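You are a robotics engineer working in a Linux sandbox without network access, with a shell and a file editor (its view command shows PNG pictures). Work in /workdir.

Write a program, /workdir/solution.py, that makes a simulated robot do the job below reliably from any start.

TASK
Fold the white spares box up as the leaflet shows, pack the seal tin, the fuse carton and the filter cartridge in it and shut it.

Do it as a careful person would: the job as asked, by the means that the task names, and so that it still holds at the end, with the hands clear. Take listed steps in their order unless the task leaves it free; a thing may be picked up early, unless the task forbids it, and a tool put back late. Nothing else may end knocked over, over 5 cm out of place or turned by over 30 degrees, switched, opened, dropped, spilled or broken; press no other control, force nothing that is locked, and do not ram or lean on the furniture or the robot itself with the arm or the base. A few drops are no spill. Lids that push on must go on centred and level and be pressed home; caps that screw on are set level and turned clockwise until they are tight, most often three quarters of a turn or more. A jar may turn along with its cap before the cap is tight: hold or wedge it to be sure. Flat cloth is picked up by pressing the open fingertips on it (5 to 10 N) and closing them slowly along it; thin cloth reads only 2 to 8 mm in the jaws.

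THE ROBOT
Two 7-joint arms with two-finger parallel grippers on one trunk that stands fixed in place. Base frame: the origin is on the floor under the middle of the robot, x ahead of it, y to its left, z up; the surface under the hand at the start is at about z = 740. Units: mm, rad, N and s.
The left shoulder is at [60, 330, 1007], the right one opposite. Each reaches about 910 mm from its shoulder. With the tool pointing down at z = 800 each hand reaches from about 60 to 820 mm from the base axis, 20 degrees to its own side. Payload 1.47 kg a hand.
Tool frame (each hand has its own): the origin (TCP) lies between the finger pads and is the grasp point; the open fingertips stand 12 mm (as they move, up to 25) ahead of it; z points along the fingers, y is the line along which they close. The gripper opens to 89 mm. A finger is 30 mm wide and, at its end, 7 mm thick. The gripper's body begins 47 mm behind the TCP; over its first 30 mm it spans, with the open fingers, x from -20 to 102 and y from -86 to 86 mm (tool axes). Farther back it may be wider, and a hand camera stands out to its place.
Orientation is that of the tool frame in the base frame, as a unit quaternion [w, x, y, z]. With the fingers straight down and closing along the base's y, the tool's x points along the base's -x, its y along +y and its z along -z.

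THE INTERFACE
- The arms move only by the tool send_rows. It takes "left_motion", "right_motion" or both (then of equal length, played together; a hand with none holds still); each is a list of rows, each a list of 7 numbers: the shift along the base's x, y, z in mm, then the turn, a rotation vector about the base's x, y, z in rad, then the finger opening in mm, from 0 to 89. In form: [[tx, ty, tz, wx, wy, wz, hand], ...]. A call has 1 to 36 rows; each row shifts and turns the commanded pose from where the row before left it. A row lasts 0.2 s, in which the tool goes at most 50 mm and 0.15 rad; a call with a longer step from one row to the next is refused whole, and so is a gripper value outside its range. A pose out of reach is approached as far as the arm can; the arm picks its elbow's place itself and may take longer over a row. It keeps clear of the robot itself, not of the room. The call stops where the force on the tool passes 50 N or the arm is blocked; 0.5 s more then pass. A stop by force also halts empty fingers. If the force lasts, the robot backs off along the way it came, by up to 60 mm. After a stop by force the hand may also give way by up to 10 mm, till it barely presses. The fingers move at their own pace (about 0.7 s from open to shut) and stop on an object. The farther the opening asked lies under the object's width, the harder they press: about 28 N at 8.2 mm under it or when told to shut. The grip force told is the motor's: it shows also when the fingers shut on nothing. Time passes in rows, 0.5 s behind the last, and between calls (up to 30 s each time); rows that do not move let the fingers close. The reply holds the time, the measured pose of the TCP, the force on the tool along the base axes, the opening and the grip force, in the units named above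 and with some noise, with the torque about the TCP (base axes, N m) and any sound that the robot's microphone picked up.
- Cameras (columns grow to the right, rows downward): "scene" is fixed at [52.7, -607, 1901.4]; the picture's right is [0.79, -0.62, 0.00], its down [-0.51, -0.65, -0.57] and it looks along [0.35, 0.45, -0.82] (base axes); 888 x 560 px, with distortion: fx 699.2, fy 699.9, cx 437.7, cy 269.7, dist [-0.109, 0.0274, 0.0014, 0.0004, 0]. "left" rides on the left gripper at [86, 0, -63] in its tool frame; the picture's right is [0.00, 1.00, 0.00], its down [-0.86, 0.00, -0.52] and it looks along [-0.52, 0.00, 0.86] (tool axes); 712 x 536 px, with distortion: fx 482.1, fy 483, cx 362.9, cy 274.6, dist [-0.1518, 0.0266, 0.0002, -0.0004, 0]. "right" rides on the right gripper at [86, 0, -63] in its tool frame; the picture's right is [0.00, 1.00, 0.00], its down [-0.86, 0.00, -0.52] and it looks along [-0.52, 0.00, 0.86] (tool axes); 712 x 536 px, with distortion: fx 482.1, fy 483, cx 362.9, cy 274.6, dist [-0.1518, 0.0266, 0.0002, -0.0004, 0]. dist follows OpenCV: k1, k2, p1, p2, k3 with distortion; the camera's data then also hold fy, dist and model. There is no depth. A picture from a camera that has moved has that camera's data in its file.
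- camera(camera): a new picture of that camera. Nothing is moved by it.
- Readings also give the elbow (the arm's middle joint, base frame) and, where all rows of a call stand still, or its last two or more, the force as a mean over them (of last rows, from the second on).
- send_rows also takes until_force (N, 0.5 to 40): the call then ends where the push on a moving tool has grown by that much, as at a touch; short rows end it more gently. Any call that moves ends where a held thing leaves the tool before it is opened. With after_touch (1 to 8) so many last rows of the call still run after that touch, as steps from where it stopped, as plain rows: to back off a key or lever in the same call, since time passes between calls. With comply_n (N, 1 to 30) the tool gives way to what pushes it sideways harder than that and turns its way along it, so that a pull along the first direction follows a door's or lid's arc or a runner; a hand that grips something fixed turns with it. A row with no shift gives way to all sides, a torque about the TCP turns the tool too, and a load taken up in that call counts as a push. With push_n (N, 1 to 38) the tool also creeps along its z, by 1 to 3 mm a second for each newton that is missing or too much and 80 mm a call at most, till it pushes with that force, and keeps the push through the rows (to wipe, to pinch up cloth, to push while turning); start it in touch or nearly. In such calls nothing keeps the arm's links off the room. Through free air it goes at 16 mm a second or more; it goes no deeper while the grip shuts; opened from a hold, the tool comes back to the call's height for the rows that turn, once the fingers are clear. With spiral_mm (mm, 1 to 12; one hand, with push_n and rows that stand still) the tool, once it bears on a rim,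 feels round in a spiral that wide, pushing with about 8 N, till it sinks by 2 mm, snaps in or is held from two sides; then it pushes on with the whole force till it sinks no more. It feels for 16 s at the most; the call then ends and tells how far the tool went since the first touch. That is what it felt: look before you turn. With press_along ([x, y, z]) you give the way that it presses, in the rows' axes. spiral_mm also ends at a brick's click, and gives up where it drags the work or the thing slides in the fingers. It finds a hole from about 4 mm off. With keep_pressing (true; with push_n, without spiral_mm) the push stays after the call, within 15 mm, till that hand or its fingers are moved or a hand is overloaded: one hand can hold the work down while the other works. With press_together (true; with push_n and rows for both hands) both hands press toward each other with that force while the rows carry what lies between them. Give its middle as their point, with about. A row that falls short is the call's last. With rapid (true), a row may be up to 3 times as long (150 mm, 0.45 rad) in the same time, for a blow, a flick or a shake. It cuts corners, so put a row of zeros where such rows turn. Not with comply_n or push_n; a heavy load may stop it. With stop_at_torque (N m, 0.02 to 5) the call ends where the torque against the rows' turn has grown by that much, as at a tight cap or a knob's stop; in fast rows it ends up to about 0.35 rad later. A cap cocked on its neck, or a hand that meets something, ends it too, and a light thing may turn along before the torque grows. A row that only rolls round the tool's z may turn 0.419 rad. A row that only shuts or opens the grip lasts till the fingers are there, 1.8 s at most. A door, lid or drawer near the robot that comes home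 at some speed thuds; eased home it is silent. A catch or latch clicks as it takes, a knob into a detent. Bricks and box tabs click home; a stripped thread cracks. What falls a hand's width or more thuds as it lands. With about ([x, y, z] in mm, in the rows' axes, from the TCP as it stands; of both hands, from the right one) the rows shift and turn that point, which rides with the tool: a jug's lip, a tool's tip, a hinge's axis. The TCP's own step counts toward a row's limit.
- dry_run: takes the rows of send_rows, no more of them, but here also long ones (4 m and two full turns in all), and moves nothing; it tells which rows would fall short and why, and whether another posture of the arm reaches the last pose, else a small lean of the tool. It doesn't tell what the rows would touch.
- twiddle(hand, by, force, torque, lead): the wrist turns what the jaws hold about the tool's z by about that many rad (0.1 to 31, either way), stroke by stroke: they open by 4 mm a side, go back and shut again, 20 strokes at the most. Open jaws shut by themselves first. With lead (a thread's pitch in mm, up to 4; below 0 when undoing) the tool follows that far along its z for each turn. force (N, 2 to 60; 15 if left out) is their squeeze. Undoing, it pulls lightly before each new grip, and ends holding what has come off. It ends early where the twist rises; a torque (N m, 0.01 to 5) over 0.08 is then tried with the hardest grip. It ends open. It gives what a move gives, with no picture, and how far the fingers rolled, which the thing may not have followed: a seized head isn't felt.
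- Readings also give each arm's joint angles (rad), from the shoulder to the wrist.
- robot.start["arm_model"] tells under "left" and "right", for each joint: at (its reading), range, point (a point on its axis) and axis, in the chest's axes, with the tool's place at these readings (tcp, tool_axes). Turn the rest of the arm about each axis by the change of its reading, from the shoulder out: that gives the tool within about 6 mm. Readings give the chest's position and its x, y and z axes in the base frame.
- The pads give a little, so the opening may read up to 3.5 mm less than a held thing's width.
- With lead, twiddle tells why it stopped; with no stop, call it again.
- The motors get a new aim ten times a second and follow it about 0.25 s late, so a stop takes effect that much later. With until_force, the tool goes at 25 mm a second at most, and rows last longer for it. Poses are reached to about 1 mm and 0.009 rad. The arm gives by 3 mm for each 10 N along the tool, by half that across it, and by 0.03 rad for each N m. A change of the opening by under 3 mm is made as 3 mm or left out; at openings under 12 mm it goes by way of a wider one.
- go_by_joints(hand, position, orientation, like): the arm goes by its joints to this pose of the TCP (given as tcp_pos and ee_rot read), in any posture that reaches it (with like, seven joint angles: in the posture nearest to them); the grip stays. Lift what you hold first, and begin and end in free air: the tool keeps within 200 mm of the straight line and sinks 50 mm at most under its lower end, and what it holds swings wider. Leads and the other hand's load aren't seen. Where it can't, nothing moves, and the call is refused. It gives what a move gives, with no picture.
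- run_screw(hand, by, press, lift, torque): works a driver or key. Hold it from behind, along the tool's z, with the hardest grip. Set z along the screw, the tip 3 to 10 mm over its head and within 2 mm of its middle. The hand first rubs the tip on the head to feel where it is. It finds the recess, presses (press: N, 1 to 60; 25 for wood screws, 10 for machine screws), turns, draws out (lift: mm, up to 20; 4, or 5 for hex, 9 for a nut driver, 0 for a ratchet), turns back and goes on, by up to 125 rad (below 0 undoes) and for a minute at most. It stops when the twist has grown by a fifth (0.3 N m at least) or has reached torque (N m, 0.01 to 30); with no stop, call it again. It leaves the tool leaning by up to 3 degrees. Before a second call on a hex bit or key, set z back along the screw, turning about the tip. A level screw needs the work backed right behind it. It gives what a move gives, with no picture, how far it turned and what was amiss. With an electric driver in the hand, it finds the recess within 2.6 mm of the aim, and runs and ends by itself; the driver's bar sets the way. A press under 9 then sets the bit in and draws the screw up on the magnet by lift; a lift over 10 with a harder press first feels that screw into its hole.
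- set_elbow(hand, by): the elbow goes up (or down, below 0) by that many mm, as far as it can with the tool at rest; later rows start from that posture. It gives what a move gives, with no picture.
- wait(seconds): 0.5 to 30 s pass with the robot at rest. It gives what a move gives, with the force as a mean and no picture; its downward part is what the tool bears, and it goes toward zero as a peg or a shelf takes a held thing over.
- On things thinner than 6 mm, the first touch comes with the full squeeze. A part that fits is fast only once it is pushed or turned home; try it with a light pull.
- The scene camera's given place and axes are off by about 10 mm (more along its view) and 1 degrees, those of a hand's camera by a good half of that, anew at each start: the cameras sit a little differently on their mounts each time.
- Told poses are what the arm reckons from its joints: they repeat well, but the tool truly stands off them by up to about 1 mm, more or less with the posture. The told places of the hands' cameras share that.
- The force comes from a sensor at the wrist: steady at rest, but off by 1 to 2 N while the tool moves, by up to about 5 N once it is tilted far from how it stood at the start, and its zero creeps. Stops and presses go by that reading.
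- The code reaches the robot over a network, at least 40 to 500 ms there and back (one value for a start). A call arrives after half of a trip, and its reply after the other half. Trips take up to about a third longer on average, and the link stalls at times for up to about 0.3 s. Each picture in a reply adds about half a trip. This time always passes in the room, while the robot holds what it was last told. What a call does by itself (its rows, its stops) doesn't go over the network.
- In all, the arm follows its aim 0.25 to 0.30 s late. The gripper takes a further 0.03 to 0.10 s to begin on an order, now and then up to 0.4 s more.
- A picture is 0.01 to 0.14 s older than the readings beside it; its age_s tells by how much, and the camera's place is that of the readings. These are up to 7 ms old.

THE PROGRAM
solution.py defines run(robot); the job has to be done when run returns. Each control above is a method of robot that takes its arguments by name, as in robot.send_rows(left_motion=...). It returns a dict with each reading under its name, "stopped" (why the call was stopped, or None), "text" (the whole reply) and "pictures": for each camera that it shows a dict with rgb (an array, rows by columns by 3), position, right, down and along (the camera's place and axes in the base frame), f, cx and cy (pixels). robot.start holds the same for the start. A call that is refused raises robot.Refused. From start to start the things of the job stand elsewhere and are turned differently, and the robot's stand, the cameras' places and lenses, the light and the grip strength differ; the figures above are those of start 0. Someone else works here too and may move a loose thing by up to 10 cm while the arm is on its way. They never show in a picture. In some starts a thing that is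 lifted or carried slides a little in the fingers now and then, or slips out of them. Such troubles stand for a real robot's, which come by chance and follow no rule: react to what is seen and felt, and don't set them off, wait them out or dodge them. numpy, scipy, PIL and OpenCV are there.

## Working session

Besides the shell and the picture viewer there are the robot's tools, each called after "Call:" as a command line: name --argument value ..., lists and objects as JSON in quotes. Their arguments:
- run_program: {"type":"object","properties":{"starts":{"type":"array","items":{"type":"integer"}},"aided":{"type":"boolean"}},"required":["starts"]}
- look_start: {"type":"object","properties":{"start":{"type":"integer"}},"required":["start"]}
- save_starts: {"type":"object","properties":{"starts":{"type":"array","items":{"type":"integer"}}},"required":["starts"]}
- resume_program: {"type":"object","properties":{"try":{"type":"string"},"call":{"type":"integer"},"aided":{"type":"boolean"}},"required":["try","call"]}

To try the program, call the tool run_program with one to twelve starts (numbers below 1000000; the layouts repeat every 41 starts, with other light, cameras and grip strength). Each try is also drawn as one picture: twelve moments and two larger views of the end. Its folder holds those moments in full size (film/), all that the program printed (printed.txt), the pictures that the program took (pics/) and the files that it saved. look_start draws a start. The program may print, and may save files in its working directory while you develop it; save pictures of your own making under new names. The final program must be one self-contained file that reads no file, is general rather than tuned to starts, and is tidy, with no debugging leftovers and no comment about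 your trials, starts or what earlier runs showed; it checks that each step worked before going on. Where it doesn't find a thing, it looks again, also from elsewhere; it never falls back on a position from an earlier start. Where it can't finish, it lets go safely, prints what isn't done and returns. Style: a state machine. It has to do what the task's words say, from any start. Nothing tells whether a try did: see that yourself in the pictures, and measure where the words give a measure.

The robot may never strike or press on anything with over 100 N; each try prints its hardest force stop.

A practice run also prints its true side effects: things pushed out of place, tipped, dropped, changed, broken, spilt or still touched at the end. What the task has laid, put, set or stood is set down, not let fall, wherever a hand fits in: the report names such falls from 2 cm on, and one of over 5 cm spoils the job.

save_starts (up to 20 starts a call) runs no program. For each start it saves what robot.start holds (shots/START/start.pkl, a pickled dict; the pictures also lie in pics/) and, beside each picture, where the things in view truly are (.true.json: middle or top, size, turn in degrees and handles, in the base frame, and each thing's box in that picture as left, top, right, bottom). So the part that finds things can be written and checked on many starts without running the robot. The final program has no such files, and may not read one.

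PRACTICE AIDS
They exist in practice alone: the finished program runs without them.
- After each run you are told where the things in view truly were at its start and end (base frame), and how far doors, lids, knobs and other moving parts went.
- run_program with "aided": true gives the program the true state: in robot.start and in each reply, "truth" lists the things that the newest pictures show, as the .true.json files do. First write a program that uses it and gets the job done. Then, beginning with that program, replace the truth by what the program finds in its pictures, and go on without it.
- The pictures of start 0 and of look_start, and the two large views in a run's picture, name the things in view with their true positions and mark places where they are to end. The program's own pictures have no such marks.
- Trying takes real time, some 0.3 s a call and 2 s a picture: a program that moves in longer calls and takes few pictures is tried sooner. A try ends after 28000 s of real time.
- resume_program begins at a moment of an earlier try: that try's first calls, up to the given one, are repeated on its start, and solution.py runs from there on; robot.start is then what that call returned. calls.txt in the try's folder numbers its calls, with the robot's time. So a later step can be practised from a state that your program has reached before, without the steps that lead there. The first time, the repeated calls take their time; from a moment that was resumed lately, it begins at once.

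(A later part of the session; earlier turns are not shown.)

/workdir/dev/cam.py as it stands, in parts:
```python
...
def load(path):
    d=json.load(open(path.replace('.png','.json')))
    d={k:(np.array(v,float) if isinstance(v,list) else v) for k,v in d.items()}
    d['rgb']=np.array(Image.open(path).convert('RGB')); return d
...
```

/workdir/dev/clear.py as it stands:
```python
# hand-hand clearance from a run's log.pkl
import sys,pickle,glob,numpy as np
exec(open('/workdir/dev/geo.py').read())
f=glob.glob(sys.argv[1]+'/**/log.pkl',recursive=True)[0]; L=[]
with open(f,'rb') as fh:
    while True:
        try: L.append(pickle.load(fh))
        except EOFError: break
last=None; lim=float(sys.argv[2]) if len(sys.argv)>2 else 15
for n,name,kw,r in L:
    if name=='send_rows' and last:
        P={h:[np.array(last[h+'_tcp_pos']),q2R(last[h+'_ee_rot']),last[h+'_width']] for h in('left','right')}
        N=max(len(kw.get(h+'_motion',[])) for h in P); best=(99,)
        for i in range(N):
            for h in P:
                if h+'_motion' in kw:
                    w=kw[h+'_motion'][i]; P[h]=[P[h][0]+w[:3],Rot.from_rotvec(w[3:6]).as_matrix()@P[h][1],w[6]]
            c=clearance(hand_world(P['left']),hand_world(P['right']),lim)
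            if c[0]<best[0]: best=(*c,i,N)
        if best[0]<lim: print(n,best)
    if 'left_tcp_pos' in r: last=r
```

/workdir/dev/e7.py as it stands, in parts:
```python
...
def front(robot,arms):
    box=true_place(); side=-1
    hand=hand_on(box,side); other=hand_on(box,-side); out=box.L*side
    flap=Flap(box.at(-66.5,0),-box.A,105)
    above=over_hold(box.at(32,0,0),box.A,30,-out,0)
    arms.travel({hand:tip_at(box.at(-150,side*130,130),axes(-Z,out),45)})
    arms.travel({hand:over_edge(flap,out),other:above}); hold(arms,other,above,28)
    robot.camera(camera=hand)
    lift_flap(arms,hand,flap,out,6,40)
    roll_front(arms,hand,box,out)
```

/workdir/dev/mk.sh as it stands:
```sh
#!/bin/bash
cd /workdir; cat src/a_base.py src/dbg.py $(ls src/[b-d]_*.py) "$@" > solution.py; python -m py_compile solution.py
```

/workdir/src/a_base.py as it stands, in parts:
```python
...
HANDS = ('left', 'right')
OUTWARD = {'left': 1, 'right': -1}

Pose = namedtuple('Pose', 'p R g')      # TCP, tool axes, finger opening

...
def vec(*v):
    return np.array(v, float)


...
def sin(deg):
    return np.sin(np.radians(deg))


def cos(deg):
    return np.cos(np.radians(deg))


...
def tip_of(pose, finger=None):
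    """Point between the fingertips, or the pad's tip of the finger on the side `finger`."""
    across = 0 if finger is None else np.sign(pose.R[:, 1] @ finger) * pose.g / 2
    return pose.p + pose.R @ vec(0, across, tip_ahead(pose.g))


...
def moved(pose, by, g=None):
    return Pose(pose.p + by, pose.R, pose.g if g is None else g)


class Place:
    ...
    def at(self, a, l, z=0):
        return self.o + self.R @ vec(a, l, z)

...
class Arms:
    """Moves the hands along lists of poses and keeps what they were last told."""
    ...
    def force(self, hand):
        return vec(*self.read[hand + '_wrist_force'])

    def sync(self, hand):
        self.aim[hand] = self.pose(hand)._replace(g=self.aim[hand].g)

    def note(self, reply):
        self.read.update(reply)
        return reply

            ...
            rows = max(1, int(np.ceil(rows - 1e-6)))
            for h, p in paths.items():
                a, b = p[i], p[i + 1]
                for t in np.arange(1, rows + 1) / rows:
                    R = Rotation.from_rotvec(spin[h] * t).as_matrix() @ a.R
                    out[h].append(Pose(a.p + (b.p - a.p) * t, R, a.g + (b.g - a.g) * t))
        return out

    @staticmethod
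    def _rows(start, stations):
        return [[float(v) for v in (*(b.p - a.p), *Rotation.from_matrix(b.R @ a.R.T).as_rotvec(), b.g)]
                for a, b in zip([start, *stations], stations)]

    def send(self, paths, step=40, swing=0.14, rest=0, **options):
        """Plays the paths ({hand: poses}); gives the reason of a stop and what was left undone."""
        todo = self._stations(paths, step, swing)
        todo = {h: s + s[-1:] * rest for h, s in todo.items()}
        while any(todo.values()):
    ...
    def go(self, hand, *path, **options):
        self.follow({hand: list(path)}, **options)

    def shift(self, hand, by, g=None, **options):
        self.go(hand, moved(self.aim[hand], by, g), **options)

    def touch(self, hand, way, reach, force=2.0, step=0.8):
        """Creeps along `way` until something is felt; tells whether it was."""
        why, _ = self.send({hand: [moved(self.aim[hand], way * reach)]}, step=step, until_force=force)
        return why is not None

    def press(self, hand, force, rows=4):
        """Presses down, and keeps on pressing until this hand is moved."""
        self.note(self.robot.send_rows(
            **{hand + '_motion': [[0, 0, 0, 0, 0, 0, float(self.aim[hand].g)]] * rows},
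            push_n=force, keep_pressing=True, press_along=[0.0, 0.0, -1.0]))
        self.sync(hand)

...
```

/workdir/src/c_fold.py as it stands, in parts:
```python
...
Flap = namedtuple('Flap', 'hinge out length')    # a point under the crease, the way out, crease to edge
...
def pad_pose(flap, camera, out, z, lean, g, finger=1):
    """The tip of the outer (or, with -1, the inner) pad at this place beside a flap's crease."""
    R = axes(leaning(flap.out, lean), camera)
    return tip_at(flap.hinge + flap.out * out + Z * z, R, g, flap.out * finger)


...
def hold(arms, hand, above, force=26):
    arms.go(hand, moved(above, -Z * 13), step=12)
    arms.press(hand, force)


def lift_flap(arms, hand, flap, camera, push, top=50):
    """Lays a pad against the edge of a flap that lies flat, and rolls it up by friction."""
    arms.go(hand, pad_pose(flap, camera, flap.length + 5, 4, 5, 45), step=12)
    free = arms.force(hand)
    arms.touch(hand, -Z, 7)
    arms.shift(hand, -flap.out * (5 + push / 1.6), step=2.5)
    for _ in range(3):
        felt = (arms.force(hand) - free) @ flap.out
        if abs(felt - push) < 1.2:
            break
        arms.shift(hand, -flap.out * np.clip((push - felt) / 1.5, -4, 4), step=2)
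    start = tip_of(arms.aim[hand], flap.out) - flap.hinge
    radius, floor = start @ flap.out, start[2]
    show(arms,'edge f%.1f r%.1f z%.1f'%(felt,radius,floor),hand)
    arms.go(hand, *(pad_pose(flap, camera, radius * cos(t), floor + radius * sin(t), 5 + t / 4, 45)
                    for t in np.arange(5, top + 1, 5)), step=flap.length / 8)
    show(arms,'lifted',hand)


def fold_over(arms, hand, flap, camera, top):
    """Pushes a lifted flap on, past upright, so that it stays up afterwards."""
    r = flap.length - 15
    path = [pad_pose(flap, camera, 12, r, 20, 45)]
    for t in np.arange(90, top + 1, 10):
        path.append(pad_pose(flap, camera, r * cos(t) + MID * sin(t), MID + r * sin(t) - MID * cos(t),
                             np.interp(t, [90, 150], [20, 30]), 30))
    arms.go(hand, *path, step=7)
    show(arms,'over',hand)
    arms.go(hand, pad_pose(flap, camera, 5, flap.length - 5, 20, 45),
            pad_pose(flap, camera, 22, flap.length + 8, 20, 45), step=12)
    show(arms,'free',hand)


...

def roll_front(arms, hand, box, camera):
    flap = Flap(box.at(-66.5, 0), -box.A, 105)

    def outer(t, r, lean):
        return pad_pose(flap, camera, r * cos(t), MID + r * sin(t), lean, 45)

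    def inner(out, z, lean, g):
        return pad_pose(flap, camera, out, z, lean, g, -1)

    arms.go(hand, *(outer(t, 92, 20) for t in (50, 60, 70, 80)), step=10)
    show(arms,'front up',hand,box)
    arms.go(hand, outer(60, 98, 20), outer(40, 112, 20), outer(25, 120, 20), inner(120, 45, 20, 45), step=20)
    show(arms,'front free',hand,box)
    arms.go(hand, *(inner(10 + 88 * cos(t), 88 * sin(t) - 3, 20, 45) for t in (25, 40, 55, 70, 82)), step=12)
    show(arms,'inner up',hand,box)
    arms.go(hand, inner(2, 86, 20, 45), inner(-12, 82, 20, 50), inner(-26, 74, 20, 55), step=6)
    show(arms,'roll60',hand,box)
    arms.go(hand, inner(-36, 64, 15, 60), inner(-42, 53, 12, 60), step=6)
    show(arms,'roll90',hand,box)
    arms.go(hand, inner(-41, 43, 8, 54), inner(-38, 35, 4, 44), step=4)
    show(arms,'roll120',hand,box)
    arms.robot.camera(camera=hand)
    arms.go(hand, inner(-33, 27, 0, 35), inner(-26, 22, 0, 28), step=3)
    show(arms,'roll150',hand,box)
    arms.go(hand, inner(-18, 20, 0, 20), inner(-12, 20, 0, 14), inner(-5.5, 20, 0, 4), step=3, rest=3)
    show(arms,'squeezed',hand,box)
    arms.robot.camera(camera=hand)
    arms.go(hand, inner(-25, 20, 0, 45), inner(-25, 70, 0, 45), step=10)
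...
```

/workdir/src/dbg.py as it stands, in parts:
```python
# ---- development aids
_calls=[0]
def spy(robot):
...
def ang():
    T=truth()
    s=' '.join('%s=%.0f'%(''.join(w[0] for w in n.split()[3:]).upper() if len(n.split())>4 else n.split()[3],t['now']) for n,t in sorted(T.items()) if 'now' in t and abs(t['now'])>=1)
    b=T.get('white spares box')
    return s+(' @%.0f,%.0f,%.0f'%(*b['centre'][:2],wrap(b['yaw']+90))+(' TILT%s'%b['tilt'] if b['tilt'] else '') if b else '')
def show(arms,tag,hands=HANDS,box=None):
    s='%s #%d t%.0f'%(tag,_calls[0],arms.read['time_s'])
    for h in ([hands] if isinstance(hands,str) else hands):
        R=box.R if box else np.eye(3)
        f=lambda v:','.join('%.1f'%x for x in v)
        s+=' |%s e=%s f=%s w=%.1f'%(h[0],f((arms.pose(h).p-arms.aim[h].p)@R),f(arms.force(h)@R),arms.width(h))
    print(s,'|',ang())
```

Call:
run_program --starts '[0]' --aided true

```text
start 0: the program ran to its end; ended at 145 s after 62 calls; force stops 0; side effects: spares box is still touched; picture: runs/014_start0/film.png
truly, at the start (base frame, mm): white spares box middle [449.0, 150.0, 741.0], turned -84.0 degrees; seal tin middle [550.0, -46.0, 750.0], turned 47.0 degrees; white spares box inside top [450.0, 151.0, 743.0], turned -84.0 degrees; fuse carton middle [438.0, -118.0, 750.0], turned -50.0 degrees; filter cartridge middle [510.0, -211.0, 750.0], turned -146.0 degrees; white spares box front wall middle [357.0, 141.0, 741.0], turned to -0.0 degrees (shut 90.0, open 0.0); white spares box left side middle [438.0, 257.0, 741.0], turned to -0.0 degrees (shut 90.0, open 0.0); white spares box back wall middle [540.0, 160.0, 741.0], turned to -0.0 degrees (shut 90.0, open 0.0); white spares box wall top middle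 [328.0, 138.0, 741.0], turned to -0.0 degrees (shut 90.0, open 0.0); white spares box right side middle [460.0, 44.0, 741.0], turned to -0.0 degrees (shut 90.0, open 0.0); white spares box left front ear middle [346.0, 247.0, 741.0], turned to -0.0 degrees (shut 90.0, open 0.0); white spares box inner wall middle [300.0, 135.0, 741.0], turned to -0.0 degrees (shut 90.0, open 0.0); white spares box right front ear middle [368.0, 35.0, 741.0], turned to -0.0 degrees (shut 90.0, open 0.0); white spares box left back ear middle [529.0, 266.0, 741.0], turned to 0.0 degrees (shut 90.0, open 0.0); white spares box right back ear middle [551.0, 53.0, 741.0], turned to 0.0 degrees (shut 90.0, open 0.0); white spares box lid middle [627.0, 169.0, 741.0], turned to -0.0 degrees (shut 90.0, open 0.0)
truly, at the end (base frame, mm): white spares box middle [460.0, 153.0, 741.0], turned -84.0 degrees; seal tin middle [550.0, -46.0, 750.0], turned 47.0 degrees; white spares box inside top [462.0, 153.0, 743.0], turned -84.0 degrees; fuse carton middle [438.0, -118.0, 750.0], turned -50.0 degrees; filter cartridge middle [510.0, -211.0, 750.0], turned -146.0 degrees; white spares box back wall middle [552.0, 162.0, 741.0], turned to 0.2 degrees (shut 90.0, open 0.0); white spares box left back ear middle [521.0, 224.0, 775.0], turned to 79.6 degrees (shut 90.0, open 0.0); white spares box right back ear middle [533.0, 95.0, 776.0], turned to 82.9 degrees (shut 90.0, open 0.0); white spares box left front ear middle [387.0, 209.0, 776.0], turned to 82.8 degrees (shut 90.0, open 0.0); white spares box right front ear middle [399.0, 82.0, 776.0], turned to 80.2 degrees (shut 90.0, open 0.0); white spares box front wall middle [368.0, 143.0, 741.0], turned to -0.0 degrees (shut 90.0, open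 0.0); white spares box left side middle [451.0, 243.0, 765.0], turned to 68.9 degrees (shut 90.0, open 0.0); white spares box right side middle [469.0, 62.0, 765.0], turned to 67.7 degrees (shut 90.0, open 0.0); white spares box wall top middle [340.0, 140.0, 741.0], turned to -0.0 degrees (shut 90.0, open 0.0); white spares box inner wall middle [311.0, 137.0, 742.0], turned to 0.1 degrees (shut 90.0, open 0.0); white spares box lid middle [638.0, 171.0, 742.0], turned to -0.2 degrees (shut 90.0, open 0.0)
truly, parts that move: white spares box front wall turns from 90 (shut) to 0 (open) degrees: -0 at the start, -0 to 0.2 on the way, -0 at the end; white spares box left side turns from 90 (shut) to 0 (open) degrees: -0 at the start, -0 to 134.5 on the way, 68.9 at the end; white spares box back wall turns from 90 (shut) to 0 (open) degrees: -0 at the start, -0 to 0.2 on the way, 0.2 at the end; white spares box wall top turns from 90 (shut) to 0 (open) degrees: -0 at the start, -0 to -0 on the way, -0 at the end; white spares box right side turns from 90 (shut) to 0 (open) degrees: -0 at the start, -0 to 132.8 on the way, 67.7 at the end; white spares box left front ear turns from 90 (shut) to 0 (open) degrees: -0 at the start, -0.7 to 157.1 on the way, 82.8 at the end; white spares box inner wall turns from 90 (shut) to 0 (open) degrees: -0 at the start, -0 to 0.1 on the way, 0.1 at the end; white spares box right front ear turns from 90 (shut) to 0 (open) degrees: -0 at the start, -0 to 155.4 on the way, 80.2 at the end
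@449,151,6
over #10 t26 |r e=-0.3,0.2,1.9 f=-0.3,-2.0,3.3 w=30.0 | RS=133 @451,153,6
free #11 t28 |r e=-0.5,-0.3,-0.1 f=-0.1,-0.2,0.0 w=45.2 | RS=67 @451,153,6
edge f9.5 r45.6 z0.8 #19 t42 |l e=-0.4,4.9,-0.2 f=-0.4,9.2,0.7 w=46.0 | RS=67 @452,154,6
lifted #20 t45 |l e=-0.2,5.1,1.5 f=-2.8,9.4,5.3 w=46.0 | LS=46 RS=67 @452,154,6
over #21 t48 |l e=1.0,1.1,1.8 f=0.8,2.1,4.5 w=30.0 | LS=134 RS=67 @453,153,6
free #22 t50 |l e=-0.1,-0.1,-0.1 f=0.5,-0.4,0.2 w=45.2 | LS=69 RS=67 @454,153,6
ear #25 t59 |l e=0.7,0.7,-0.7 f=0.7,-0.5,0.1 w=28.1 | LFE=157 LS=66 RS=67 @454,153,6
earfree #26 t61 |l e=0.5,0.7,-0.2 f=0.4,-0.3,0.2 w=44.5 | LFE=83 LS=67 RS=67 @454,153,6
ear #28 t69 |l e=0.4,-0.5,-0.4 f=0.3,-0.7,0.8 w=28.5 | LBE=155 LFE=83 LS=68 RS=67 @454,154,6
earfree #29 t71 |l e=-0.8,-0.3,-0.7 f=0.2,-0.2,-0.1 w=43.7 | LBE=80 LFE=83 LS=69 RS=67 @455,154,6
ear #35 t87 |r e=-0.9,0.4,0.0 f=-0.4,0.0,0.5 w=28.1 | LBE=80 LFE=83 LS=69 RFE=155 RS=67 @455,154,6
earfree #36 t90 |r e=-1.2,0.3,-0.1 f=0.2,0.3,0.1 w=44.1 | LBE=80 LFE=83 LS=69 RFE=80 RS=68 @455,154,6
ear #38 t99 |r e=0.5,0.3,-1.0 f=-0.5,0.7,0.2 w=28.5 | LBE=80 LFE=83 LS=69 RBE=156 RFE=80 RS=67 @455,154,6
earfree #39 t101 |r e=0.7,-0.3,-0.9 f=-0.1,0.0,0.0 w=43.7 | LBE=80 LFE=83 LS=69 RBE=83 RFE=80 RS=68 @456,154,6
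MARK 40
edge f5.1 r100.3 z0.7 #49 t119 |r e=-3.8,0.4,-0.2 f=-4.8,-1.6,2.1 w=44.9 | LBE=80 LFE=83 LS=69 RBE=83 RFE=80 RS=68 @458,153,6
lifted #50 t122 |r e=-0.2,0.1,-0.5 f=0.1,0.3,0.2 w=43.7 | LBE=80 LFE=83 LS=69 RBE=83 RFE=80 RS=68 @460,153,6
front up #51 t124 |r e=-0.3,0.3,-1.0 f=-0.2,0.3,0.7 w=43.7 | LBE=80 LFE=83 LS=69 RBE=83 RFE=80 RS=68 @460,153,6
front free #52 t127 |r e=0.3,0.3,-0.6 f=0.3,0.6,0.4 w=43.7 | LBE=80 LFE=83 LS=69 RBE=83 RFE=80 RS=68 @460,153,6
inner up #53 t130 |r e=0.0,0.2,-0.6 f=0.2,0.2,0.2 w=43.7 | LBE=80 LFE=83 LS=69 RBE=83 RFE=80 RS=68 @460,153,6
roll60 #54 t133 |r e=-0.3,0.5,-0.5 f=0.0,0.2,0.4 w=54.2 | LBE=80 LFE=83 LS=69 RBE=83 RFE=80 RS=68 @460,153,6
roll90 #55 t135 |r e=-0.6,0.6,-0.9 f=0.1,0.1,0.1 w=60.8 | LBE=80 LFE=83 LS=69 RBE=83 RFE=80 RS=68 @460,153,6
roll120 #56 t137 |r e=0.5,0.1,-0.1 f=0.3,0.1,0.1 w=44.5 | LBE=80 LFE=83 LS=69 RBE=83 RFE=80 RS=68 @460,153,6
roll150 #58 t139 |r e=-0.4,0.6,-0.5 f=0.2,0.1,0.3 w=28.5 | LBE=80 LFE=83 LS=69 RBE=83 RFE=80 RS=68 @460,153,6
squeezed #59 t141 |r e=-0.2,0.3,-0.2 f=0.2,0.1,0.2 w=3.1 | LBE=80 LFE=83 LS=69 RBE=83 RFE=80 RS=68 @460,153,6
open #61 t144 |r e=-0.6,-0.2,-0.1 f=0.2,0.1,0.1 w=44.5 | LBE=80 LFE=83 LS=69 RBE=83 RFE=80 RS=68 @460,153,6
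```

```bash
cd /workdir; cat > dev/lg.py <<'E'
import sys,pickle,glob,numpy as np
f=glob.glob(sys.argv[1]+'/**/log.pkl',recursive=True)[0]; L=[]
with open(f,'rb') as fh:
    while True:
        try: L.append(pickle.load(fh))
        except EOFError: break
if __name__=='__main__':
  a,b=int(sys.argv[2]),int(sys.argv[3]); hs=sys.argv[4:] or ['left','right']
  for n,name,kw,r in L:
    if a<=n<=b and 'left_tcp_pos' in r:
        print(n,name[:4],r['time_s'],[k for k in kw if 'motion' not in k],*[(h[0],len(kw.get(h+'_motion',[])),r[h+'_tcp_pos'],r[h+'_wrist_force'],r[h+'_width']) for h in hs])
E
python dev/lg.py runs/014_start0 3 9 left;python dev/lg.py runs/014_start0 14 20 right; python dev/lg.py runs/014_start0 42 51 left; python dev/clear.py runs/014_start0; sed -n 40,46p runs/014_start0/calls.txt | cut -c1-150
```

```text
3 send 11.6 [] ('l', 7, [448.1, 165.4, 785.4], [1.1, 0.1, 0.3], 50.7)
4 send 12.8 [] ('l', 2, [447.5, 164.7, 772.7], [0.8, -0.1, 0.4], 50.7)
5 send 14.5 ['push_n', 'keep_pressing', 'press_along'] ('l', 4, [447.9, 164.7, 769.0], [-7.7, 2.1, 27.6], 52.3)
6 send 15.8 [] ('l', 0, [447.9, 164.7, 769.0], [-7.5, 2.2, 27.6], 52.3)
7 send 18.1 ['until_force'] ('l', 0, [448.0, 164.7, 769.0], [-7.2, 2.0, 27.4], 52.3)
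8 send 20.0 [] ('l', 0, [448.0, 164.7, 769.0], [-7.1, 2.2, 27.2], 52.3)
9 send 22.9 [] ('l', 0, [448.4, 165.1, 769.0], [-6.4, 2.6, 26.8], 51.9)
14 send 33.5 [] ('r', 2, [452.6, 138.5, 772.6], [-0.2, -0.3, 0.2], 48.4)
15 send 35.7 ['push_n', 'keep_pressing', 'press_along'] ('r', 4, [454.9, 139.6, 768.8], [-4.9, -5.7, 23.4], 51.5)
16 send 36.9 [] ('r', 0, [455.1, 139.7, 768.7], [-5.3, -5.9, 25.6], 51.9)
17 send 39.1 ['until_force'] ('r', 0, [455.1, 139.7, 768.8], [-5.1, -6.0, 25.6], 51.9)
18 send 41.0 [] ('r', 0, [455.2, 139.8, 768.8], [-5.2, -6.1, 25.9], 51.9)
19 send 42.3 [] ('r', 0, [455.2, 139.7, 768.8], [-5.1, -6.1, 26.0], 51.9)
20 send 45.1 [] ('r', 0, [455.3, 139.6, 768.7], [-5.0, -6.1, 25.7], 51.9)
42 send 109.1 [] ('l', 12, [498.8, 158.9, 775.9], [-0.2, -0.7, 0.1], 0.0)
43 send 110.2 [] ('l', 1, [499.7, 158.2, 773.0], [-0.3, -0.7, 0.3], 0.0)
44 send 112.0 ['push_n', 'keep_pressing', 'press_along'] ('l', 4, [500.3, 158.1, 764.2], [-9.8, 3.5, 28.0], 0.0)
46 send 113.8 [] ('l', 0, [500.8, 157.9, 764.3], [-8.4, 2.6, 27.9], 0.0)
47 send 115.8 ['until_force'] ('l', 0, [501.1, 157.8, 764.3], [-8.1, 2.3, 27.6], 0.0)
48 send 117.5 [] ('l', 0, [501.4, 157.7, 764.3], [-7.3, 2.2, 27.1], 0.0)
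49 send 118.6 [] ('l', 0, [501.8, 157.7, 764.4], [-6.6, 2.0, 26.7], 0.0)
50 send 121.9 [] ('l', 0, [502.9, 157.6, 764.6], [-5.1, 1.8, 27.6], 0.0)
51 send 124.4 [] ('l', 0, [503.0, 157.6, 764.6], [-5.1, 1.6, 27.8], 0.0)
58 (9.5, 'body', 'link-', 1, 4)
40 101.2 s camera
41 105.0 s send_rows
42 109.1 s send_rows
43 110.2 s send_rows
44 112.0 s send_rows
45 112.3 s camera
46 113.8 s send_rows
```

```bash
cd /workdir; python - <<'E'
s=open('src/a_base.py').read()
a=s.index("    def press("); b=s.index("    @staticmethod\n    def heading")
s=s[:a]+'''    def press(self, hand, force):
        """Presses straight down, and keeps on pressing until this hand is moved."""
        free, ease = self.force(hand), np.zeros(3)
        for rows in (4, 3, 2):
            self.note(self.robot.send_rows(
                **{hand + '_motion': [[*(ease / rows).tolist(), 0, 0, 0, float(self.aim[hand].g)]] * rows},
                push_n=force, keep_pressing=True, press_along=[0.0, 0.0, -1.0]))
            sideways = (self.force(hand) - free) * vec(1, 1, 0)
            if np.linalg.norm(sideways) < 2:
                break
            ease = sideways / SIDEWAYS_STIFFNESS
        self.sync(hand)

'''+s[b:]
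s=s.replace("OUTWARD = {'left': 1, 'right': -1}\n","OUTWARD = {'left': 1, 'right': -1}\nSIDEWAYS_STIFFNESS = 1.6                # N/mm, of a fingertip in contact\n")
open('src/a_base.py','w').write(s)
s=open('src/c_fold.py').read()
s=s.replace("    arms.press(hand, force)\n","    arms.press(hand, force)\n    show(arms,'hold',hand)\n")
open('src/c_fold.py','w').write(s)
E
cat > dev/r.py <<'E'

def run(robot):
    robot=spy(robot); arms=Arms(robot)
    front(robot,arms)
E
dev/mk.sh dev/e7.py dev/r.py
```

```text
(no output)
```

Call:
resume_program --try "014_start0" --call 40 --aided true

```text
start 0: the program ran to its end; ended at 145 s after 22 calls; force stops 0; side effects: spares box is still touched; picture: runs/015_start0/film.png
truly, at the start (base frame, mm): white spares box middle [449.0, 150.0, 741.0], turned -84.0 degrees; seal tin middle [550.0, -46.0, 750.0], turned 47.0 degrees; white spares box inside top [450.0, 151.0, 743.0], turned -84.0 degrees; fuse carton middle [438.0, -118.0, 750.0], turned -50.0 degrees; filter cartridge middle [510.0, -211.0, 750.0], turned -146.0 degrees; white spares box front wall middle [357.0, 141.0, 741.0], turned to -0.0 degrees (shut 90.0, open 0.0); white spares box left side middle [438.0, 257.0, 741.0], turned to -0.0 degrees (shut 90.0, open 0.0); white spares box back wall middle [540.0, 160.0, 741.0], turned to -0.0 degrees (shut 90.0, open 0.0); white spares box wall top middle [328.0, 138.0, 741.0], turned to -0.0 degrees (shut 90.0, open 0.0); white spares box right side middle [460.0, 44.0, 741.0], turned to -0.0 degrees (shut 90.0, open 0.0); white spares box left front ear middle [346.0, 247.0, 741.0], turned to -0.0 degrees (shut 90.0, open 0.0); white spares box inner wall middle [300.0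, 135.0, 741.0], turned to -0.0 degrees (shut 90.0, open 0.0); white spares box right front ear middle [368.0, 35.0, 741.0], turned to -0.0 degrees (shut 90.0, open 0.0); white spares box left back ear middle [529.0, 266.0, 741.0], turned to 0.0 degrees (shut 90.0, open 0.0); white spares box right back ear middle [551.0, 53.0, 741.0], turned to 0.0 degrees (shut 90.0, open 0.0); white spares box lid middle [627.0, 169.0, 741.0], turned to -0.0 degrees (shut 90.0, open 0.0)
truly, at the end (base frame, mm): white spares box middle [457.0, 154.0, 741.0], turned -84.0 degrees; seal tin middle [550.0, -46.0, 750.0], turned 47.0 degrees; white spares box inside top [458.0, 154.0, 743.0], turned -84.0 degrees; fuse carton middle [438.0, -118.0, 750.0], turned -50.0 degrees; filter cartridge middle [510.0, -211.0, 750.0], turned -146.0 degrees; white spares box back wall middle [548.0, 163.0, 741.0], turned to 0.2 degrees (shut 90.0, open 0.0); white spares box left back ear middle [518.0, 225.0, 775.0], turned to 79.6 degrees (shut 90.0, open 0.0); white spares box right back ear middle [530.0, 96.0, 776.0], turned to 83.0 degrees (shut 90.0, open 0.0); white spares box left front ear middle [384.0, 210.0, 776.0], turned to 82.8 degrees (shut 90.0, open 0.0); white spares box right front ear middle [396.0, 82.0, 776.0], turned to 80.2 degrees (shut 90.0, open 0.0); white spares box front wall middle [365.0, 144.0, 743.0], turned to 3.9 degrees (shut 90.0, open 0.0); white spares box left side middle [447.0, 244.0, 765.0], turned to 68.9 degrees (shut 90.0, open 0.0); white spares box right side middle [466.0, 63.0, 765.0], turned to 67.7 degrees (shut 90.0, open 0.0); white spares box wall top middle [336.0, 141.0, 745.0], turned to -1.3 degrees (shut 90.0, open 0.0); white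 spares box inner wall middle [308.0, 138.0, 746.0], turned to -0.9 degrees (shut 90.0, open 0.0); white spares box lid middle [635.0, 173.0, 742.0], turned to -0.1 degrees (shut 90.0, open 0.0)
truly, parts that move: white spares box front wall turns from 90 (shut) to 0 (open) degrees: -0 at the start, -0 to 3.9 on the way, 3.9 at the end; white spares box left side turns from 90 (shut) to 0 (open) degrees: -0 at the start, -0 to 134.5 on the way, 68.9 at the end; white spares box back wall turns from 90 (shut) to 0 (open) degrees: -0 at the start, -0 to 0.2 on the way, 0.2 at the end; white spares box wall top turns from 90 (shut) to 0 (open) degrees: -0 at the start, -1.3 to -0 on the way, -1.3 at the end; white spares box right side turns from 90 (shut) to 0 (open) degrees: -0 at the start, -0 to 132.8 on the way, 67.7 at the end; white spares box left front ear turns from 90 (shut) to 0 (open) degrees: -0 at the start, -0.7 to 157.1 on the way, 82.8 at the end; white spares box inner wall turns from 90 (shut) to 0 (open) degrees: -0 at the start, -0.9 to -0 on the way, -0.9 at the end; white spares box right front ear turns from 90 (shut) to 0 (open) degrees: -0 at the start, -0 to 155.4 on the way, 80.2 at the end
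hold #5 t114 |l e=0.0,0.0,0.0 f=0.5,-1.6,25.1 w=0.0 | LBE=80 LFE=83 LS=69 RBE=83 RFE=80 RS=68 @457,154,6
edge f6.0 r101.2 z0.8 #9 t119 |r e=-4.8,-0.6,-0.6 f=-5.9,-1.4,2.0 w=44.9 | LBE=80 LFE=83 LS=69 RBE=83 RFE=80 RS=68 @457,154,6
lifted #10 t122 |r e=-0.1,-0.4,-0.0 f=0.2,0.2,0.4 w=43.7 | FW=4 LBE=80 LFE=83 LS=69 RBE=83 RFE=80 RS=68 WT=-1 @457,154,6
front up #11 t124 |r e=-0.6,-0.4,0.5 f=0.1,0.4,0.3 w=43.7 | FW=4 LBE=80 LFE=83 LS=69 RBE=83 RFE=80 RS=68 WT=-1 @457,154,6
front free #12 t127 |r e=-0.1,-0.9,0.2 f=-0.1,0.3,0.3 w=43.7 | FW=4 LBE=80 LFE=83 LS=69 RBE=83 RFE=80 RS=68 WT=-1 @457,154,6
inner up #13 t130 |r e=-0.1,-0.8,0.0 f=0.1,0.5,0.2 w=43.7 | FW=4 LBE=80 LFE=83 LS=69 RBE=83 RFE=80 RS=68 WT=-1 @457,154,6
roll60 #14 t133 |r e=-0.4,-0.8,0.2 f=-0.1,0.2,0.3 w=54.2 | FW=4 LBE=80 LFE=83 LS=69 RBE=83 RFE=80 RS=68 WT=-1 @457,154,6
roll90 #15 t135 |r e=-1.1,-0.5,0.3 f=0.1,0.3,0.3 w=60.5 | FW=4 LBE=80 LFE=83 LS=69 RBE=83 RFE=80 RS=68 WT=-1 @457,154,6
roll120 #16 t137 |r e=-1.3,0.1,0.8 f=0.3,0.2,0.3 w=44.5 | FW=4 LBE=80 LFE=83 LS=69 RBE=83 RFE=80 RS=68 WT=-1 @457,154,6
roll150 #18 t139 |r e=-0.6,0.1,0.6 f=0.1,0.2,0.2 w=28.1 | FW=4 LBE=80 LFE=83 LS=69 RBE=83 RFE=80 RS=68 WT=-1 @457,154,6
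squeezed #19 t142 |r e=-0.3,-0.5,0.8 f=0.2,-0.0,0.2 w=4.3 | FW=4 LBE=80 LFE=83 LS=69 RBE=83 RFE=80 RS=68 WT=-1 @457,154,6
open #21 t144 |r e=-0.9,-0.1,0.5 f=0.1,-0.0,0.0 w=44.5 | FW=4 LBE=80 LFE=83 LS=69 RBE=83 RFE=80 RS=68 WT=-1 @457,154,6
```

```bash
cd /workdir; python - <<'E'
s=open('src/c_fold.py').read()
s=s.replace("def lift_flap(arms, hand, flap, camera, push, top=50):","def lift_flap(arms, hand, flap, camera, push, top=50, shrink=0):")
s=s.replace("""    arms.go(hand, *(pad_pose(flap, camera, radius * cos(t), floor + radius * sin(t), 5 + t / 4, 45)
                    for t in np.arange(5, top + 1, 5)), step=flap.length / 8)
""","""    path = []
    for t in np.arange(5, top + 1, 5):
        r = radius - shrink * t
        path.append(pad_pose(flap, camera, r * cos(t), floor + r * sin(t), 5 + t / 4, 45))
    for k in range(0,len(path),2):
        arms.go(hand, *path[k:k+2], step=6); show(arms,'l%d'%k,hand)
""")
open('src/c_fold.py','w').write(s)
s=open('src/dbg.py').read()
s=s.replace("    print(s,'|',ang())","""    a=ang().split(); print(s,'|',' '.join(w for w in a if w not in _prev)); _prev[:]=a""").replace("_calls=[0]","_calls=[0]; _prev=[]")
open('src/dbg.py','w').write(s)
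E
sed -i 's/lift_flap(arms,hand,flap,out,6,40)/lift_flap(arms,hand,flap,out,7.5,40,0.2)/' dev/e7.py
dev/mk.sh dev/e7.py dev/r.py
```

```text
(no output)
```

Call:
resume_program --try "014_start0" --call 40 --aided true

```text
start 0: the program ran to its end; ended at 150 s after 26 calls; force stops 0; side effects: spares box is still touched; picture: runs/016_start0/film.png
truly, at the start (base frame, mm): white spares box middle [449.0, 150.0, 741.0], turned -84.0 degrees; seal tin middle [550.0, -46.0, 750.0], turned 47.0 degrees; white spares box inside top [450.0, 151.0, 743.0], turned -84.0 degrees; fuse carton middle [438.0, -118.0, 750.0], turned -50.0 degrees; filter cartridge middle [510.0, -211.0, 750.0], turned -146.0 degrees; white spares box front wall middle [357.0, 141.0, 741.0], turned to -0.0 degrees (shut 90.0, open 0.0); white spares box left side middle [438.0, 257.0, 741.0], turned to -0.0 degrees (shut 90.0, open 0.0); white spares box back wall middle [540.0, 160.0, 741.0], turned to -0.0 degrees (shut 90.0, open 0.0); white spares box wall top middle [328.0, 138.0, 741.0], turned to -0.0 degrees (shut 90.0, open 0.0); white spares box right side middle [460.0, 44.0, 741.0], turned to -0.0 degrees (shut 90.0, open 0.0); white spares box left front ear middle [346.0, 247.0, 741.0], turned to -0.0 degrees (shut 90.0, open 0.0); white spares box inner wall middle [300.0, 135.0, 741.0], turned to -0.0 degrees (shut 90.0, open 0.0); white spares box right front ear middle [368.0, 35.0, 741.0], turned to -0.0 degrees (shut 90.0, open 0.0); white spares box left back ear middle [529.0, 266.0, 741.0], turned to 0.0 degrees (shut 90.0, open 0.0); white spares box right back ear middle [551.0, 53.0, 741.0], turned to 0.0 degrees (shut 90.0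, open 0.0); white spares box lid middle [627.0, 169.0, 741.0], turned to -0.0 degrees (shut 90.0, open 0.0)
truly, at the end (base frame, mm): white spares box middle [457.0, 154.0, 741.0], turned -84.0 degrees; seal tin middle [550.0, -46.0, 750.0], turned 47.0 degrees; white spares box inside top [459.0, 154.0, 743.0], turned -84.0 degrees; fuse carton middle [438.0, -118.0, 750.0], turned -50.0 degrees; filter cartridge middle [510.0, -211.0, 750.0], turned -146.0 degrees; white spares box back wall middle [549.0, 163.0, 741.0], turned to 0.2 degrees (shut 90.0, open 0.0); white spares box left back ear middle [519.0, 225.0, 775.0], turned to 79.6 degrees (shut 90.0, open 0.0); white spares box right back ear middle [530.0, 96.0, 776.0], turned to 83.0 degrees (shut 90.0, open 0.0); white spares box left front ear middle [384.0, 210.0, 776.0], turned to 82.8 degrees (shut 90.0, open 0.0); white spares box right front ear middle [396.0, 83.0, 776.0], turned to 80.2 degrees (shut 90.0, open 0.0); white spares box front wall middle [366.0, 144.0, 741.0], turned to -0.0 degrees (shut 90.0, open 0.0); white spares box left side middle [448.0, 244.0, 765.0], turned to 68.9 degrees (shut 90.0, open 0.0); white spares box right side middle [467.0, 63.0, 765.0], turned to 67.7 degrees (shut 90.0, open 0.0); white spares box wall top middle [337.0, 141.0, 742.0], turned to 9.6 degrees (shut 90.0, open 0.0); white spares box inner wall middle [309.0, 138.0, 746.0], turned to -1.6 degrees (shut 90.0, open 0.0); white spares box lid middle [636.0, 172.0, 742.0], turned to -0.1 degrees (shut 90.0, open 0.0)
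truly, parts that move: white spares box front wall turns from 90 (shut) to 0 (open) degrees: -0 at the start, -0 to 7 on the way, -0 at the end; white spares box left side turns from 90 (shut) to 0 (open) degrees: -0 at the start, -0 to 69 on the way, 68.9 at the end; white spares box back wall turns from 90 (shut) to 0 (open) degrees: -0 at the start, -0 to 0.2 on the way, 0.2 at the end; white spares box wall top turns from 90 (shut) to 0 (open) degrees: -0 at the start, -0 to 27.5 on the way, 9.6 at the end; white spares box right side turns from 90 (shut) to 0 (open) degrees: -0 at the start, -0 to 67.7 on the way, 67.7 at the end; white spares box left front ear turns from 90 (shut) to 0 (open) degrees: -0 at the start, -0 to 82.8 on the way, 82.8 at the end; white spares box inner wall turns from 90 (shut) to 0 (open) degrees: -0 at the start, -1.6 to 15 on the way, -1.6 at the end; white spares box right front ear turns from 90 (shut) to 0 (open) degrees: -0 at the start, -0 to 80.3 on the way, 80.2 at the end
hold #6 t115 |l e=0.0,0.0,0.0 f=-1.2,-1.0,28.9 w=0.0 | LBE=80 LFE=83 LS=69 RBE=83 RFE=80 RS=68 @457,153,6
edge f7.1 r100.3 z0.8 #10 t120 |r e=-5.4,0.1,-0.4 f=-6.9,-1.8,2.7 w=45.2 | @457,154,6
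l0 #11 t122 |r e=-6.4,-0.0,-1.8 f=-7.9,-2.1,1.1 w=45.2 | FW=3 IW=5 WT=6
l2 #12 t124 |r e=-6.9,0.3,-1.8 f=-8.7,-2.7,2.4 w=45.6 | FW=6 IW=12 WT=12
l4 #13 t125 |r e=-4.4,0.4,0.1 f=-5.4,-1.8,2.5 w=44.9 | FW=7 IW=15 WT=28
l6 #14 t127 |r e=-0.5,0.3,-0.4 f=0.1,0.3,0.2 w=43.7 | IW=-2 WT=10
lifted #14 t127 |r e=-0.5,0.3,-0.4 f=0.1,0.3,0.2 w=43.7 | 
front up #15 t130 |r e=-0.3,0.7,-0.2 f=0.0,0.4,0.4 w=43.7 | 
front free #16 t132 |r e=0.1,0.5,0.1 f=0.0,0.0,0.4 w=43.7 | 
inner up #17 t135 |r e=-0.9,1.2,-0.4 f=0.2,0.5,0.5 w=43.7 | 
roll60 #18 t138 |r e=-1.5,1.0,0.6 f=0.1,0.1,0.3 w=54.2 | 
roll90 #19 t141 |r e=-0.5,0.3,0.2 f=0.2,0.2,0.3 w=60.8 | 
roll120 #20 t142 |r e=-0.6,0.7,0.1 f=0.3,0.2,0.1 w=44.5 | 
roll150 #22 t145 |r e=-0.5,0.7,-0.4 f=0.1,0.2,0.3 w=28.1 | LBE=80
squeezed #23 t147 |r e=-0.0,1.1,0.4 f=0.3,0.2,0.5 w=3.1 | 
open #25 t150 |r e=-0.2,0.6,0.2 f=0.0,0.2,0.2 w=44.5 |
```

```bash
cd /workdir; python - <<'E'
s=open('src/c_fold.py').read()
s=s.replace("top=50, shrink=0):","top=50):")
a=s.index("    path = []\n    for t in np.arange(5"); b=s.index("    show(arms,'lifted'")
s=s[:a]+"""    arms.go(hand, *(pad_pose(flap, camera, radius * cos(t), floor + radius * sin(t), 5 + t / 4, 45)
                    for t in np.arange(5, top + 1, 5)), step=6)
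"""+s[b:]
a=s.index("def roll_front"); b=s.index("    arms.go(hand, inner(-41, 43")
s=s[:a]+'''def roll_front(arms, hand, box, camera):
    flap = Flap(box.at(-66.5, 0), -box.A, 105)

    def inner(out, z, lean, g):
        return pad_pose(flap, camera, out, z, lean, g, -1)

    def pushing(wall, bend, g):
        t = wall + bend
        return inner(50 * cos(wall) + 41 * cos(t) + 7.5 * sin(t) + 5, 50 * sin(wall) + 41 * sin(t) - 7.5 * cos(t) - 3.5, 15, g)

    arms.go(hand, inner(70, 66, 15, 35), inner(112, 62, 15, 35), inner(110, 24, 15, 35), step=20)
    for w in ([(0, 45, 35), (0, 65, 35), (15, 70, 35)], [(30, 72, 35), (45, 75, 40)], [(60, 78, 45), (75, 82, 55)], [(88, 90, 60)]):
        arms.go(hand, *(pushing(*p) for p in w), step=6)
        show(arms,'push%s'%(w[-1],),hand,box)
    arms.robot.camera(camera=hand)
'''+s[b:]
open('src/c_fold.py','w').write(s)
s=open('dev/e7.py').read()
s=s.replace("flap=Flap(box.at(-66.5,0),-box.A,105)","flap=Flap(box.at(-118,0),-box.A,53.5)")
s=s.replace("lift_flap(arms,hand,flap,out,7.5,40,0.2)","lift_flap(arms,hand,flap,out,8,50); fold_over(arms,hand,flap,out,100)")
open('dev/e7.py','w').write(s)
E
dev/mk.sh dev/e7.py dev/r.py
```

```text
(no output)
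```

Call:
resume_program --try "014_start0" --call 40 --aided true

```text
start 0: the program ran to its end; ended at 149 s after 25 calls; force stops 0; side effects: spares box is still touched; picture: runs/017_start0/film.png
truly, at the start (base frame, mm): white spares box middle [449.0, 150.0, 741.0], turned -84.0 degrees; seal tin middle [550.0, -46.0, 750.0], turned 47.0 degrees; white spares box inside top [450.0, 151.0, 743.0], turned -84.0 degrees; fuse carton middle [438.0, -118.0, 750.0], turned -50.0 degrees; filter cartridge middle [510.0, -211.0, 750.0], turned -146.0 degrees; white spares box front wall middle [357.0, 141.0, 741.0], turned to -0.0 degrees (shut 90.0, open 0.0); white spares box left side middle [438.0, 257.0, 741.0], turned to -0.0 degrees (shut 90.0, open 0.0); white spares box back wall middle [540.0, 160.0, 741.0], turned to -0.0 degrees (shut 90.0, open 0.0); white spares box wall top middle [328.0, 138.0, 741.0], turned to -0.0 degrees (shut 90.0, open 0.0); white spares box right side middle [460.0, 44.0, 741.0], turned to -0.0 degrees (shut 90.0, open 0.0); white spares box left front ear middle [346.0, 247.0, 741.0], turned to -0.0 degrees (shut 90.0, open 0.0); white spares box inner wall middle [300.0, 135.0, 741.0], turned to -0.0 degrees (shut 90.0, open 0.0); white spares box right front ear middle [368.0, 35.0, 741.0], turned to -0.0 degrees (shut 90.0, open 0.0); white spares box left back ear middle [529.0, 266.0, 741.0], turned to 0.0 degrees (shut 90.0, open 0.0); white spares box right back ear middle [551.0, 53.0, 741.0], turned to 0.0 degrees (shut 90.0, open 0.0); white spares box lid middle [627.0, 169.0, 741.0], turned to -0.0 degrees (shut 90.0, open 0.0)
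truly, at the end (base frame, mm): white spares box middle [458.0, 154.0, 741.0], turned -84.0 degrees; seal tin middle [550.0, -46.0, 750.0], turned 47.0 degrees; white spares box inside top [459.0, 155.0, 743.0], turned -84.0 degrees; fuse carton middle [438.0, -118.0, 750.0], turned -50.0 degrees; filter cartridge middle [510.0, -211.0, 750.0], turned -146.0 degrees; white spares box back wall middle [550.0, 164.0, 741.0], turned to 0.2 degrees (shut 90.0, open 0.0); white spares box left back ear middle [519.0, 225.0, 775.0], turned to 79.6 degrees (shut 90.0, open 0.0); white spares box right back ear middle [531.0, 96.0, 776.0], turned to 83.0 degrees (shut 90.0, open 0.0); white spares box right front ear middle [396.0, 83.0, 776.0], turned to 80.2 degrees (shut 90.0, open 0.0); white spares box left front ear middle [385.0, 211.0, 776.0], turned to 82.8 degrees (shut 90.0, open 0.0); white spares box front wall middle [366.0, 145.0, 742.0], turned to 0.1 degrees (shut 90.0, open 0.0); white spares box left side middle [449.0, 245.0, 765.0], turned to 68.9 degrees (shut 90.0, open 0.0); white spares box right side middle [467.0, 64.0, 765.0], turned to 67.7 degrees (shut 90.0, open 0.0); white spares box inner wall middle [317.0, 140.0, 761.0], turned to 40.4 degrees (shut 90.0, open 0.0); white spares box wall top middle [337.0, 142.0, 742.0], turned to 7.5 degrees (shut 90.0, open 0.0); white spares box lid middle [636.0, 172.0, 742.0], turned to -0.1 degrees (shut 90.0, open 0.0)
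truly, parts that move: white spares box front wall turns from 90 (shut) to 0 (open) degrees: -0 at the start, -0.1 to 12.3 on the way, 0.1 at the end; white spares box left side turns from 90 (shut) to 0 (open) degrees: -0 at the start, -0 to 69 on the way, 68.9 at the end; white spares box back wall turns from 90 (shut) to 0 (open) degrees: -0 at the start, -0 to 0.2 on the way, 0.2 at the end; white spares box wall top turns from 90 (shut) to 0 (open) degrees: -0 at the start, -0 to 24.7 on the way, 7.5 at the end; white spares box right side turns from 90 (shut) to 0 (open) degrees: -0 at the start, -0 to 67.7 on the way, 67.7 at the end; white spares box left front ear turns from 90 (shut) to 0 (open) degrees: -0 at the start, -0 to 82.8 on the way, 82.8 at the end; white spares box inner wall turns from 90 (shut) to 0 (open) degrees: -0 at the start, -0 to 82.9 on the way, 40.4 at the end; white spares box right front ear turns from 90 (shut) to 0 (open) degrees: -0 at the start, -0 to 80.3 on the way, 80.2 at the end
hold #5 t114 |l e=0.0,0.0,0.0 f=-0.4,-2.5,24.9 w=0.0 | LBE=80 LFE=83 LS=69 RBE=83 RFE=80 RS=68 @457,153,6
edge f7.7 r48.5 z1.0 #9 t119 |r e=-5.7,0.5,-0.6 f=-7.5,-2.3,3.3 w=45.2 | @457,154,6
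lifted #10 t122 |r e=-6.2,1.0,0.2 f=-8.6,-3.7,5.5 w=45.2 | IW=21 WT=25
over #11 t124 |r e=-1.8,1.1,0.4 f=-2.2,0.3,2.2 w=30.0 | IW=83 WT=20 @458,154,6
free #12 t125 |r e=-0.6,0.3,-0.8 f=0.2,0.3,0.2 w=44.9 | IW=40 WT=9
push(15, 70, 35) #14 t131 |r e=-0.4,0.7,-0.7 f=-1.3,0.4,-0.5 w=34.7 | FW=12 IW=64 WT=16
push(45, 75, 40) #15 t134 |r e=-0.1,0.6,-1.4 f=0.1,0.3,0.3 w=39.4 | IW=40 WT=8
push(75, 82, 55) #16 t137 |r e=-0.5,0.3,-2.0 f=0.2,-0.0,0.4 w=55.8 | 
push(88, 90, 60) #17 t139 |r e=-0.2,0.3,-2.1 f=0.2,0.2,0.2 w=58.5 | 
roll120 #19 t142 |r e=-0.4,0.4,-1.5 f=0.2,0.2,0.1 w=44.1 | LBE=80 RBE=83
roll150 #21 t144 |r e=-0.5,0.0,-1.8 f=0.2,0.1,0.3 w=27.7 | 
squeezed #22 t146 |r e=-0.3,-0.1,-1.4 f=0.1,-0.0,0.1 w=3.5 | 
open #24 t149 |r e=-0.3,0.2,-0.9 f=0.1,0.2,0.0 w=44.9 |
```

```bash
cd /workdir; python - <<'E'
s=open('src/c_fold.py').read()
a=s.index("def lift_flap"); b=s.index("def fold_over")
s=s[:a]+'''def bear_on(arms, hand, way, push, free):
    """Moves on along `way` until the finger pushes with about that force."""
    for _ in range(4):
        felt = (free - arms.force(hand)) @ way
        if abs(felt - push) < 1.2:
            return
        arms.shift(hand, way * np.clip((push - felt) / SIDEWAYS_STIFFNESS, -4, 5), step=2)


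def roll_up(arms, hand, flap, camera, top=50):
    """Takes the pad, and by friction the edge that it bears on, up round the flap's crease."""
    start = tip_of(arms.aim[hand], flap.out) - flap.hinge
    radius, floor, g = start @ flap.out, start[2], arms.aim[hand].g
    show(arms,'edge r%.1f z%.1f'%(radius,floor),hand)
    arms.go(hand, *(pad_pose(flap, camera, radius * cos(t), floor + radius * sin(t), 5 + t / 4, g)
                    for t in np.arange(5, top + 1, 5)), step=6)
    show(arms,'lifted',hand)
    return floor


def lift_flap(arms, hand, flap, camera, push):
    """Lays a pad against the edge of a flap that lies flat, and rolls it up."""
    arms.go(hand, pad_pose(flap, camera, flap.length + 5, 4, 5, 45), step=12)
    free = arms.force(hand)
    arms.touch(hand, -Z, 7)
    arms.shift(hand, -flap.out * (5 + push / SIDEWAYS_STIFFNESS), step=2.5)
    bear_on(arms, hand, -flap.out, push, free)
    return roll_up(arms, hand, flap, camera), free


'''+s[b:]
a=s.index("def roll_front")
s=s[:a]+'''def raise_front(arms, hand, box, camera):
    wall = Flap(box.at(-66.5, 0), -box.A, 58)
    floor, free = lift_flap(arms, hand, Flap(box.at(-118, 0), -box.A, 53.5), camera, 8)
    arms.go(hand, pad_pose(wall, camera, 74, 22, 15, 55), pad_pose(wall, camera, 64, 5, 5, 65),
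            pad_pose(wall, camera, 61, floor + 0.3, 5, 65), step=6)
    show(arms,'flap up',hand,box)
    arms.shift(hand, box.A * 7, step=2.5)
    bear_on(arms, hand, box.A, 9, free)
    roll_up(arms, hand, wall, camera)
    arms.go(hand, pad_pose(wall, camera, 12, 36, 20, 65), pad_pose(wall, camera, -1, 36, 20, 65), step=7)
    show(arms,'front up',hand,box)
    arms.go(hand, pad_pose(wall, camera, 45, 45, 20, 65), pad_pose(wall, camera, 60, 100, 20, 65), step=15)
    show(arms,'front free',hand,box)


def roll_front(arms, hand, box, camera):
    wall = Flap(box.at(-66.5, 0), -box.A, 58)

    def inner(out, z, lean, g):
        return pad_pose(wall, camera, out, z, lean, g, -1)

    arms.go(hand, inner(66, 112, 22, 45), inner(66, 66, 22, 45), step=25)
    for w in ([(48, 66), (24, 68)], [(2, 67), (-14, 63)], [(-26, 58), (-32, 53)]):
        arms.go(hand, *(inner(*p, 22, 45) for p in w), step=6)
        show(arms,'push%s'%(w[-1],),hand,box)
    arms.robot.camera(camera=hand)
    arms.go(hand, inner(-33, 44, 18, 38), inner(-31, 35, 10, 34), step=4)
    show(arms,'roll120',hand,box)
    arms.robot.camera(camera=hand)
    arms.go(hand, inner(-27, 27, 3, 29), inner(-21, 22, 0, 23), step=3)
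    show(arms,'roll150',hand,box)
    arms.go(hand, inner(-13, 20, 0, 14), inner(-5.5, 20, 0, 0), step=3, rest=3)
    show(arms,'squeezed',hand,box)
    arms.robot.camera(camera=hand)
    arms.go(hand, inner(-25, 20, 0, 45), inner(-25, 70, 0, 45), step=10)
    show(arms,'open',hand,box)
    arms.robot.camera(camera=hand)
'''
open('src/c_fold.py','w').write(s)
s=open('dev/e7.py').read()
s=s.replace("lift_flap(arms,hand,flap,out,8,50); fold_over(arms,hand,flap,out,100)","raise_front(arms,hand,box,out)")
open('dev/e7.py','w').write(s)
E
dev/mk.sh dev/e7.py dev/r.py
```

```text
(no output)
```

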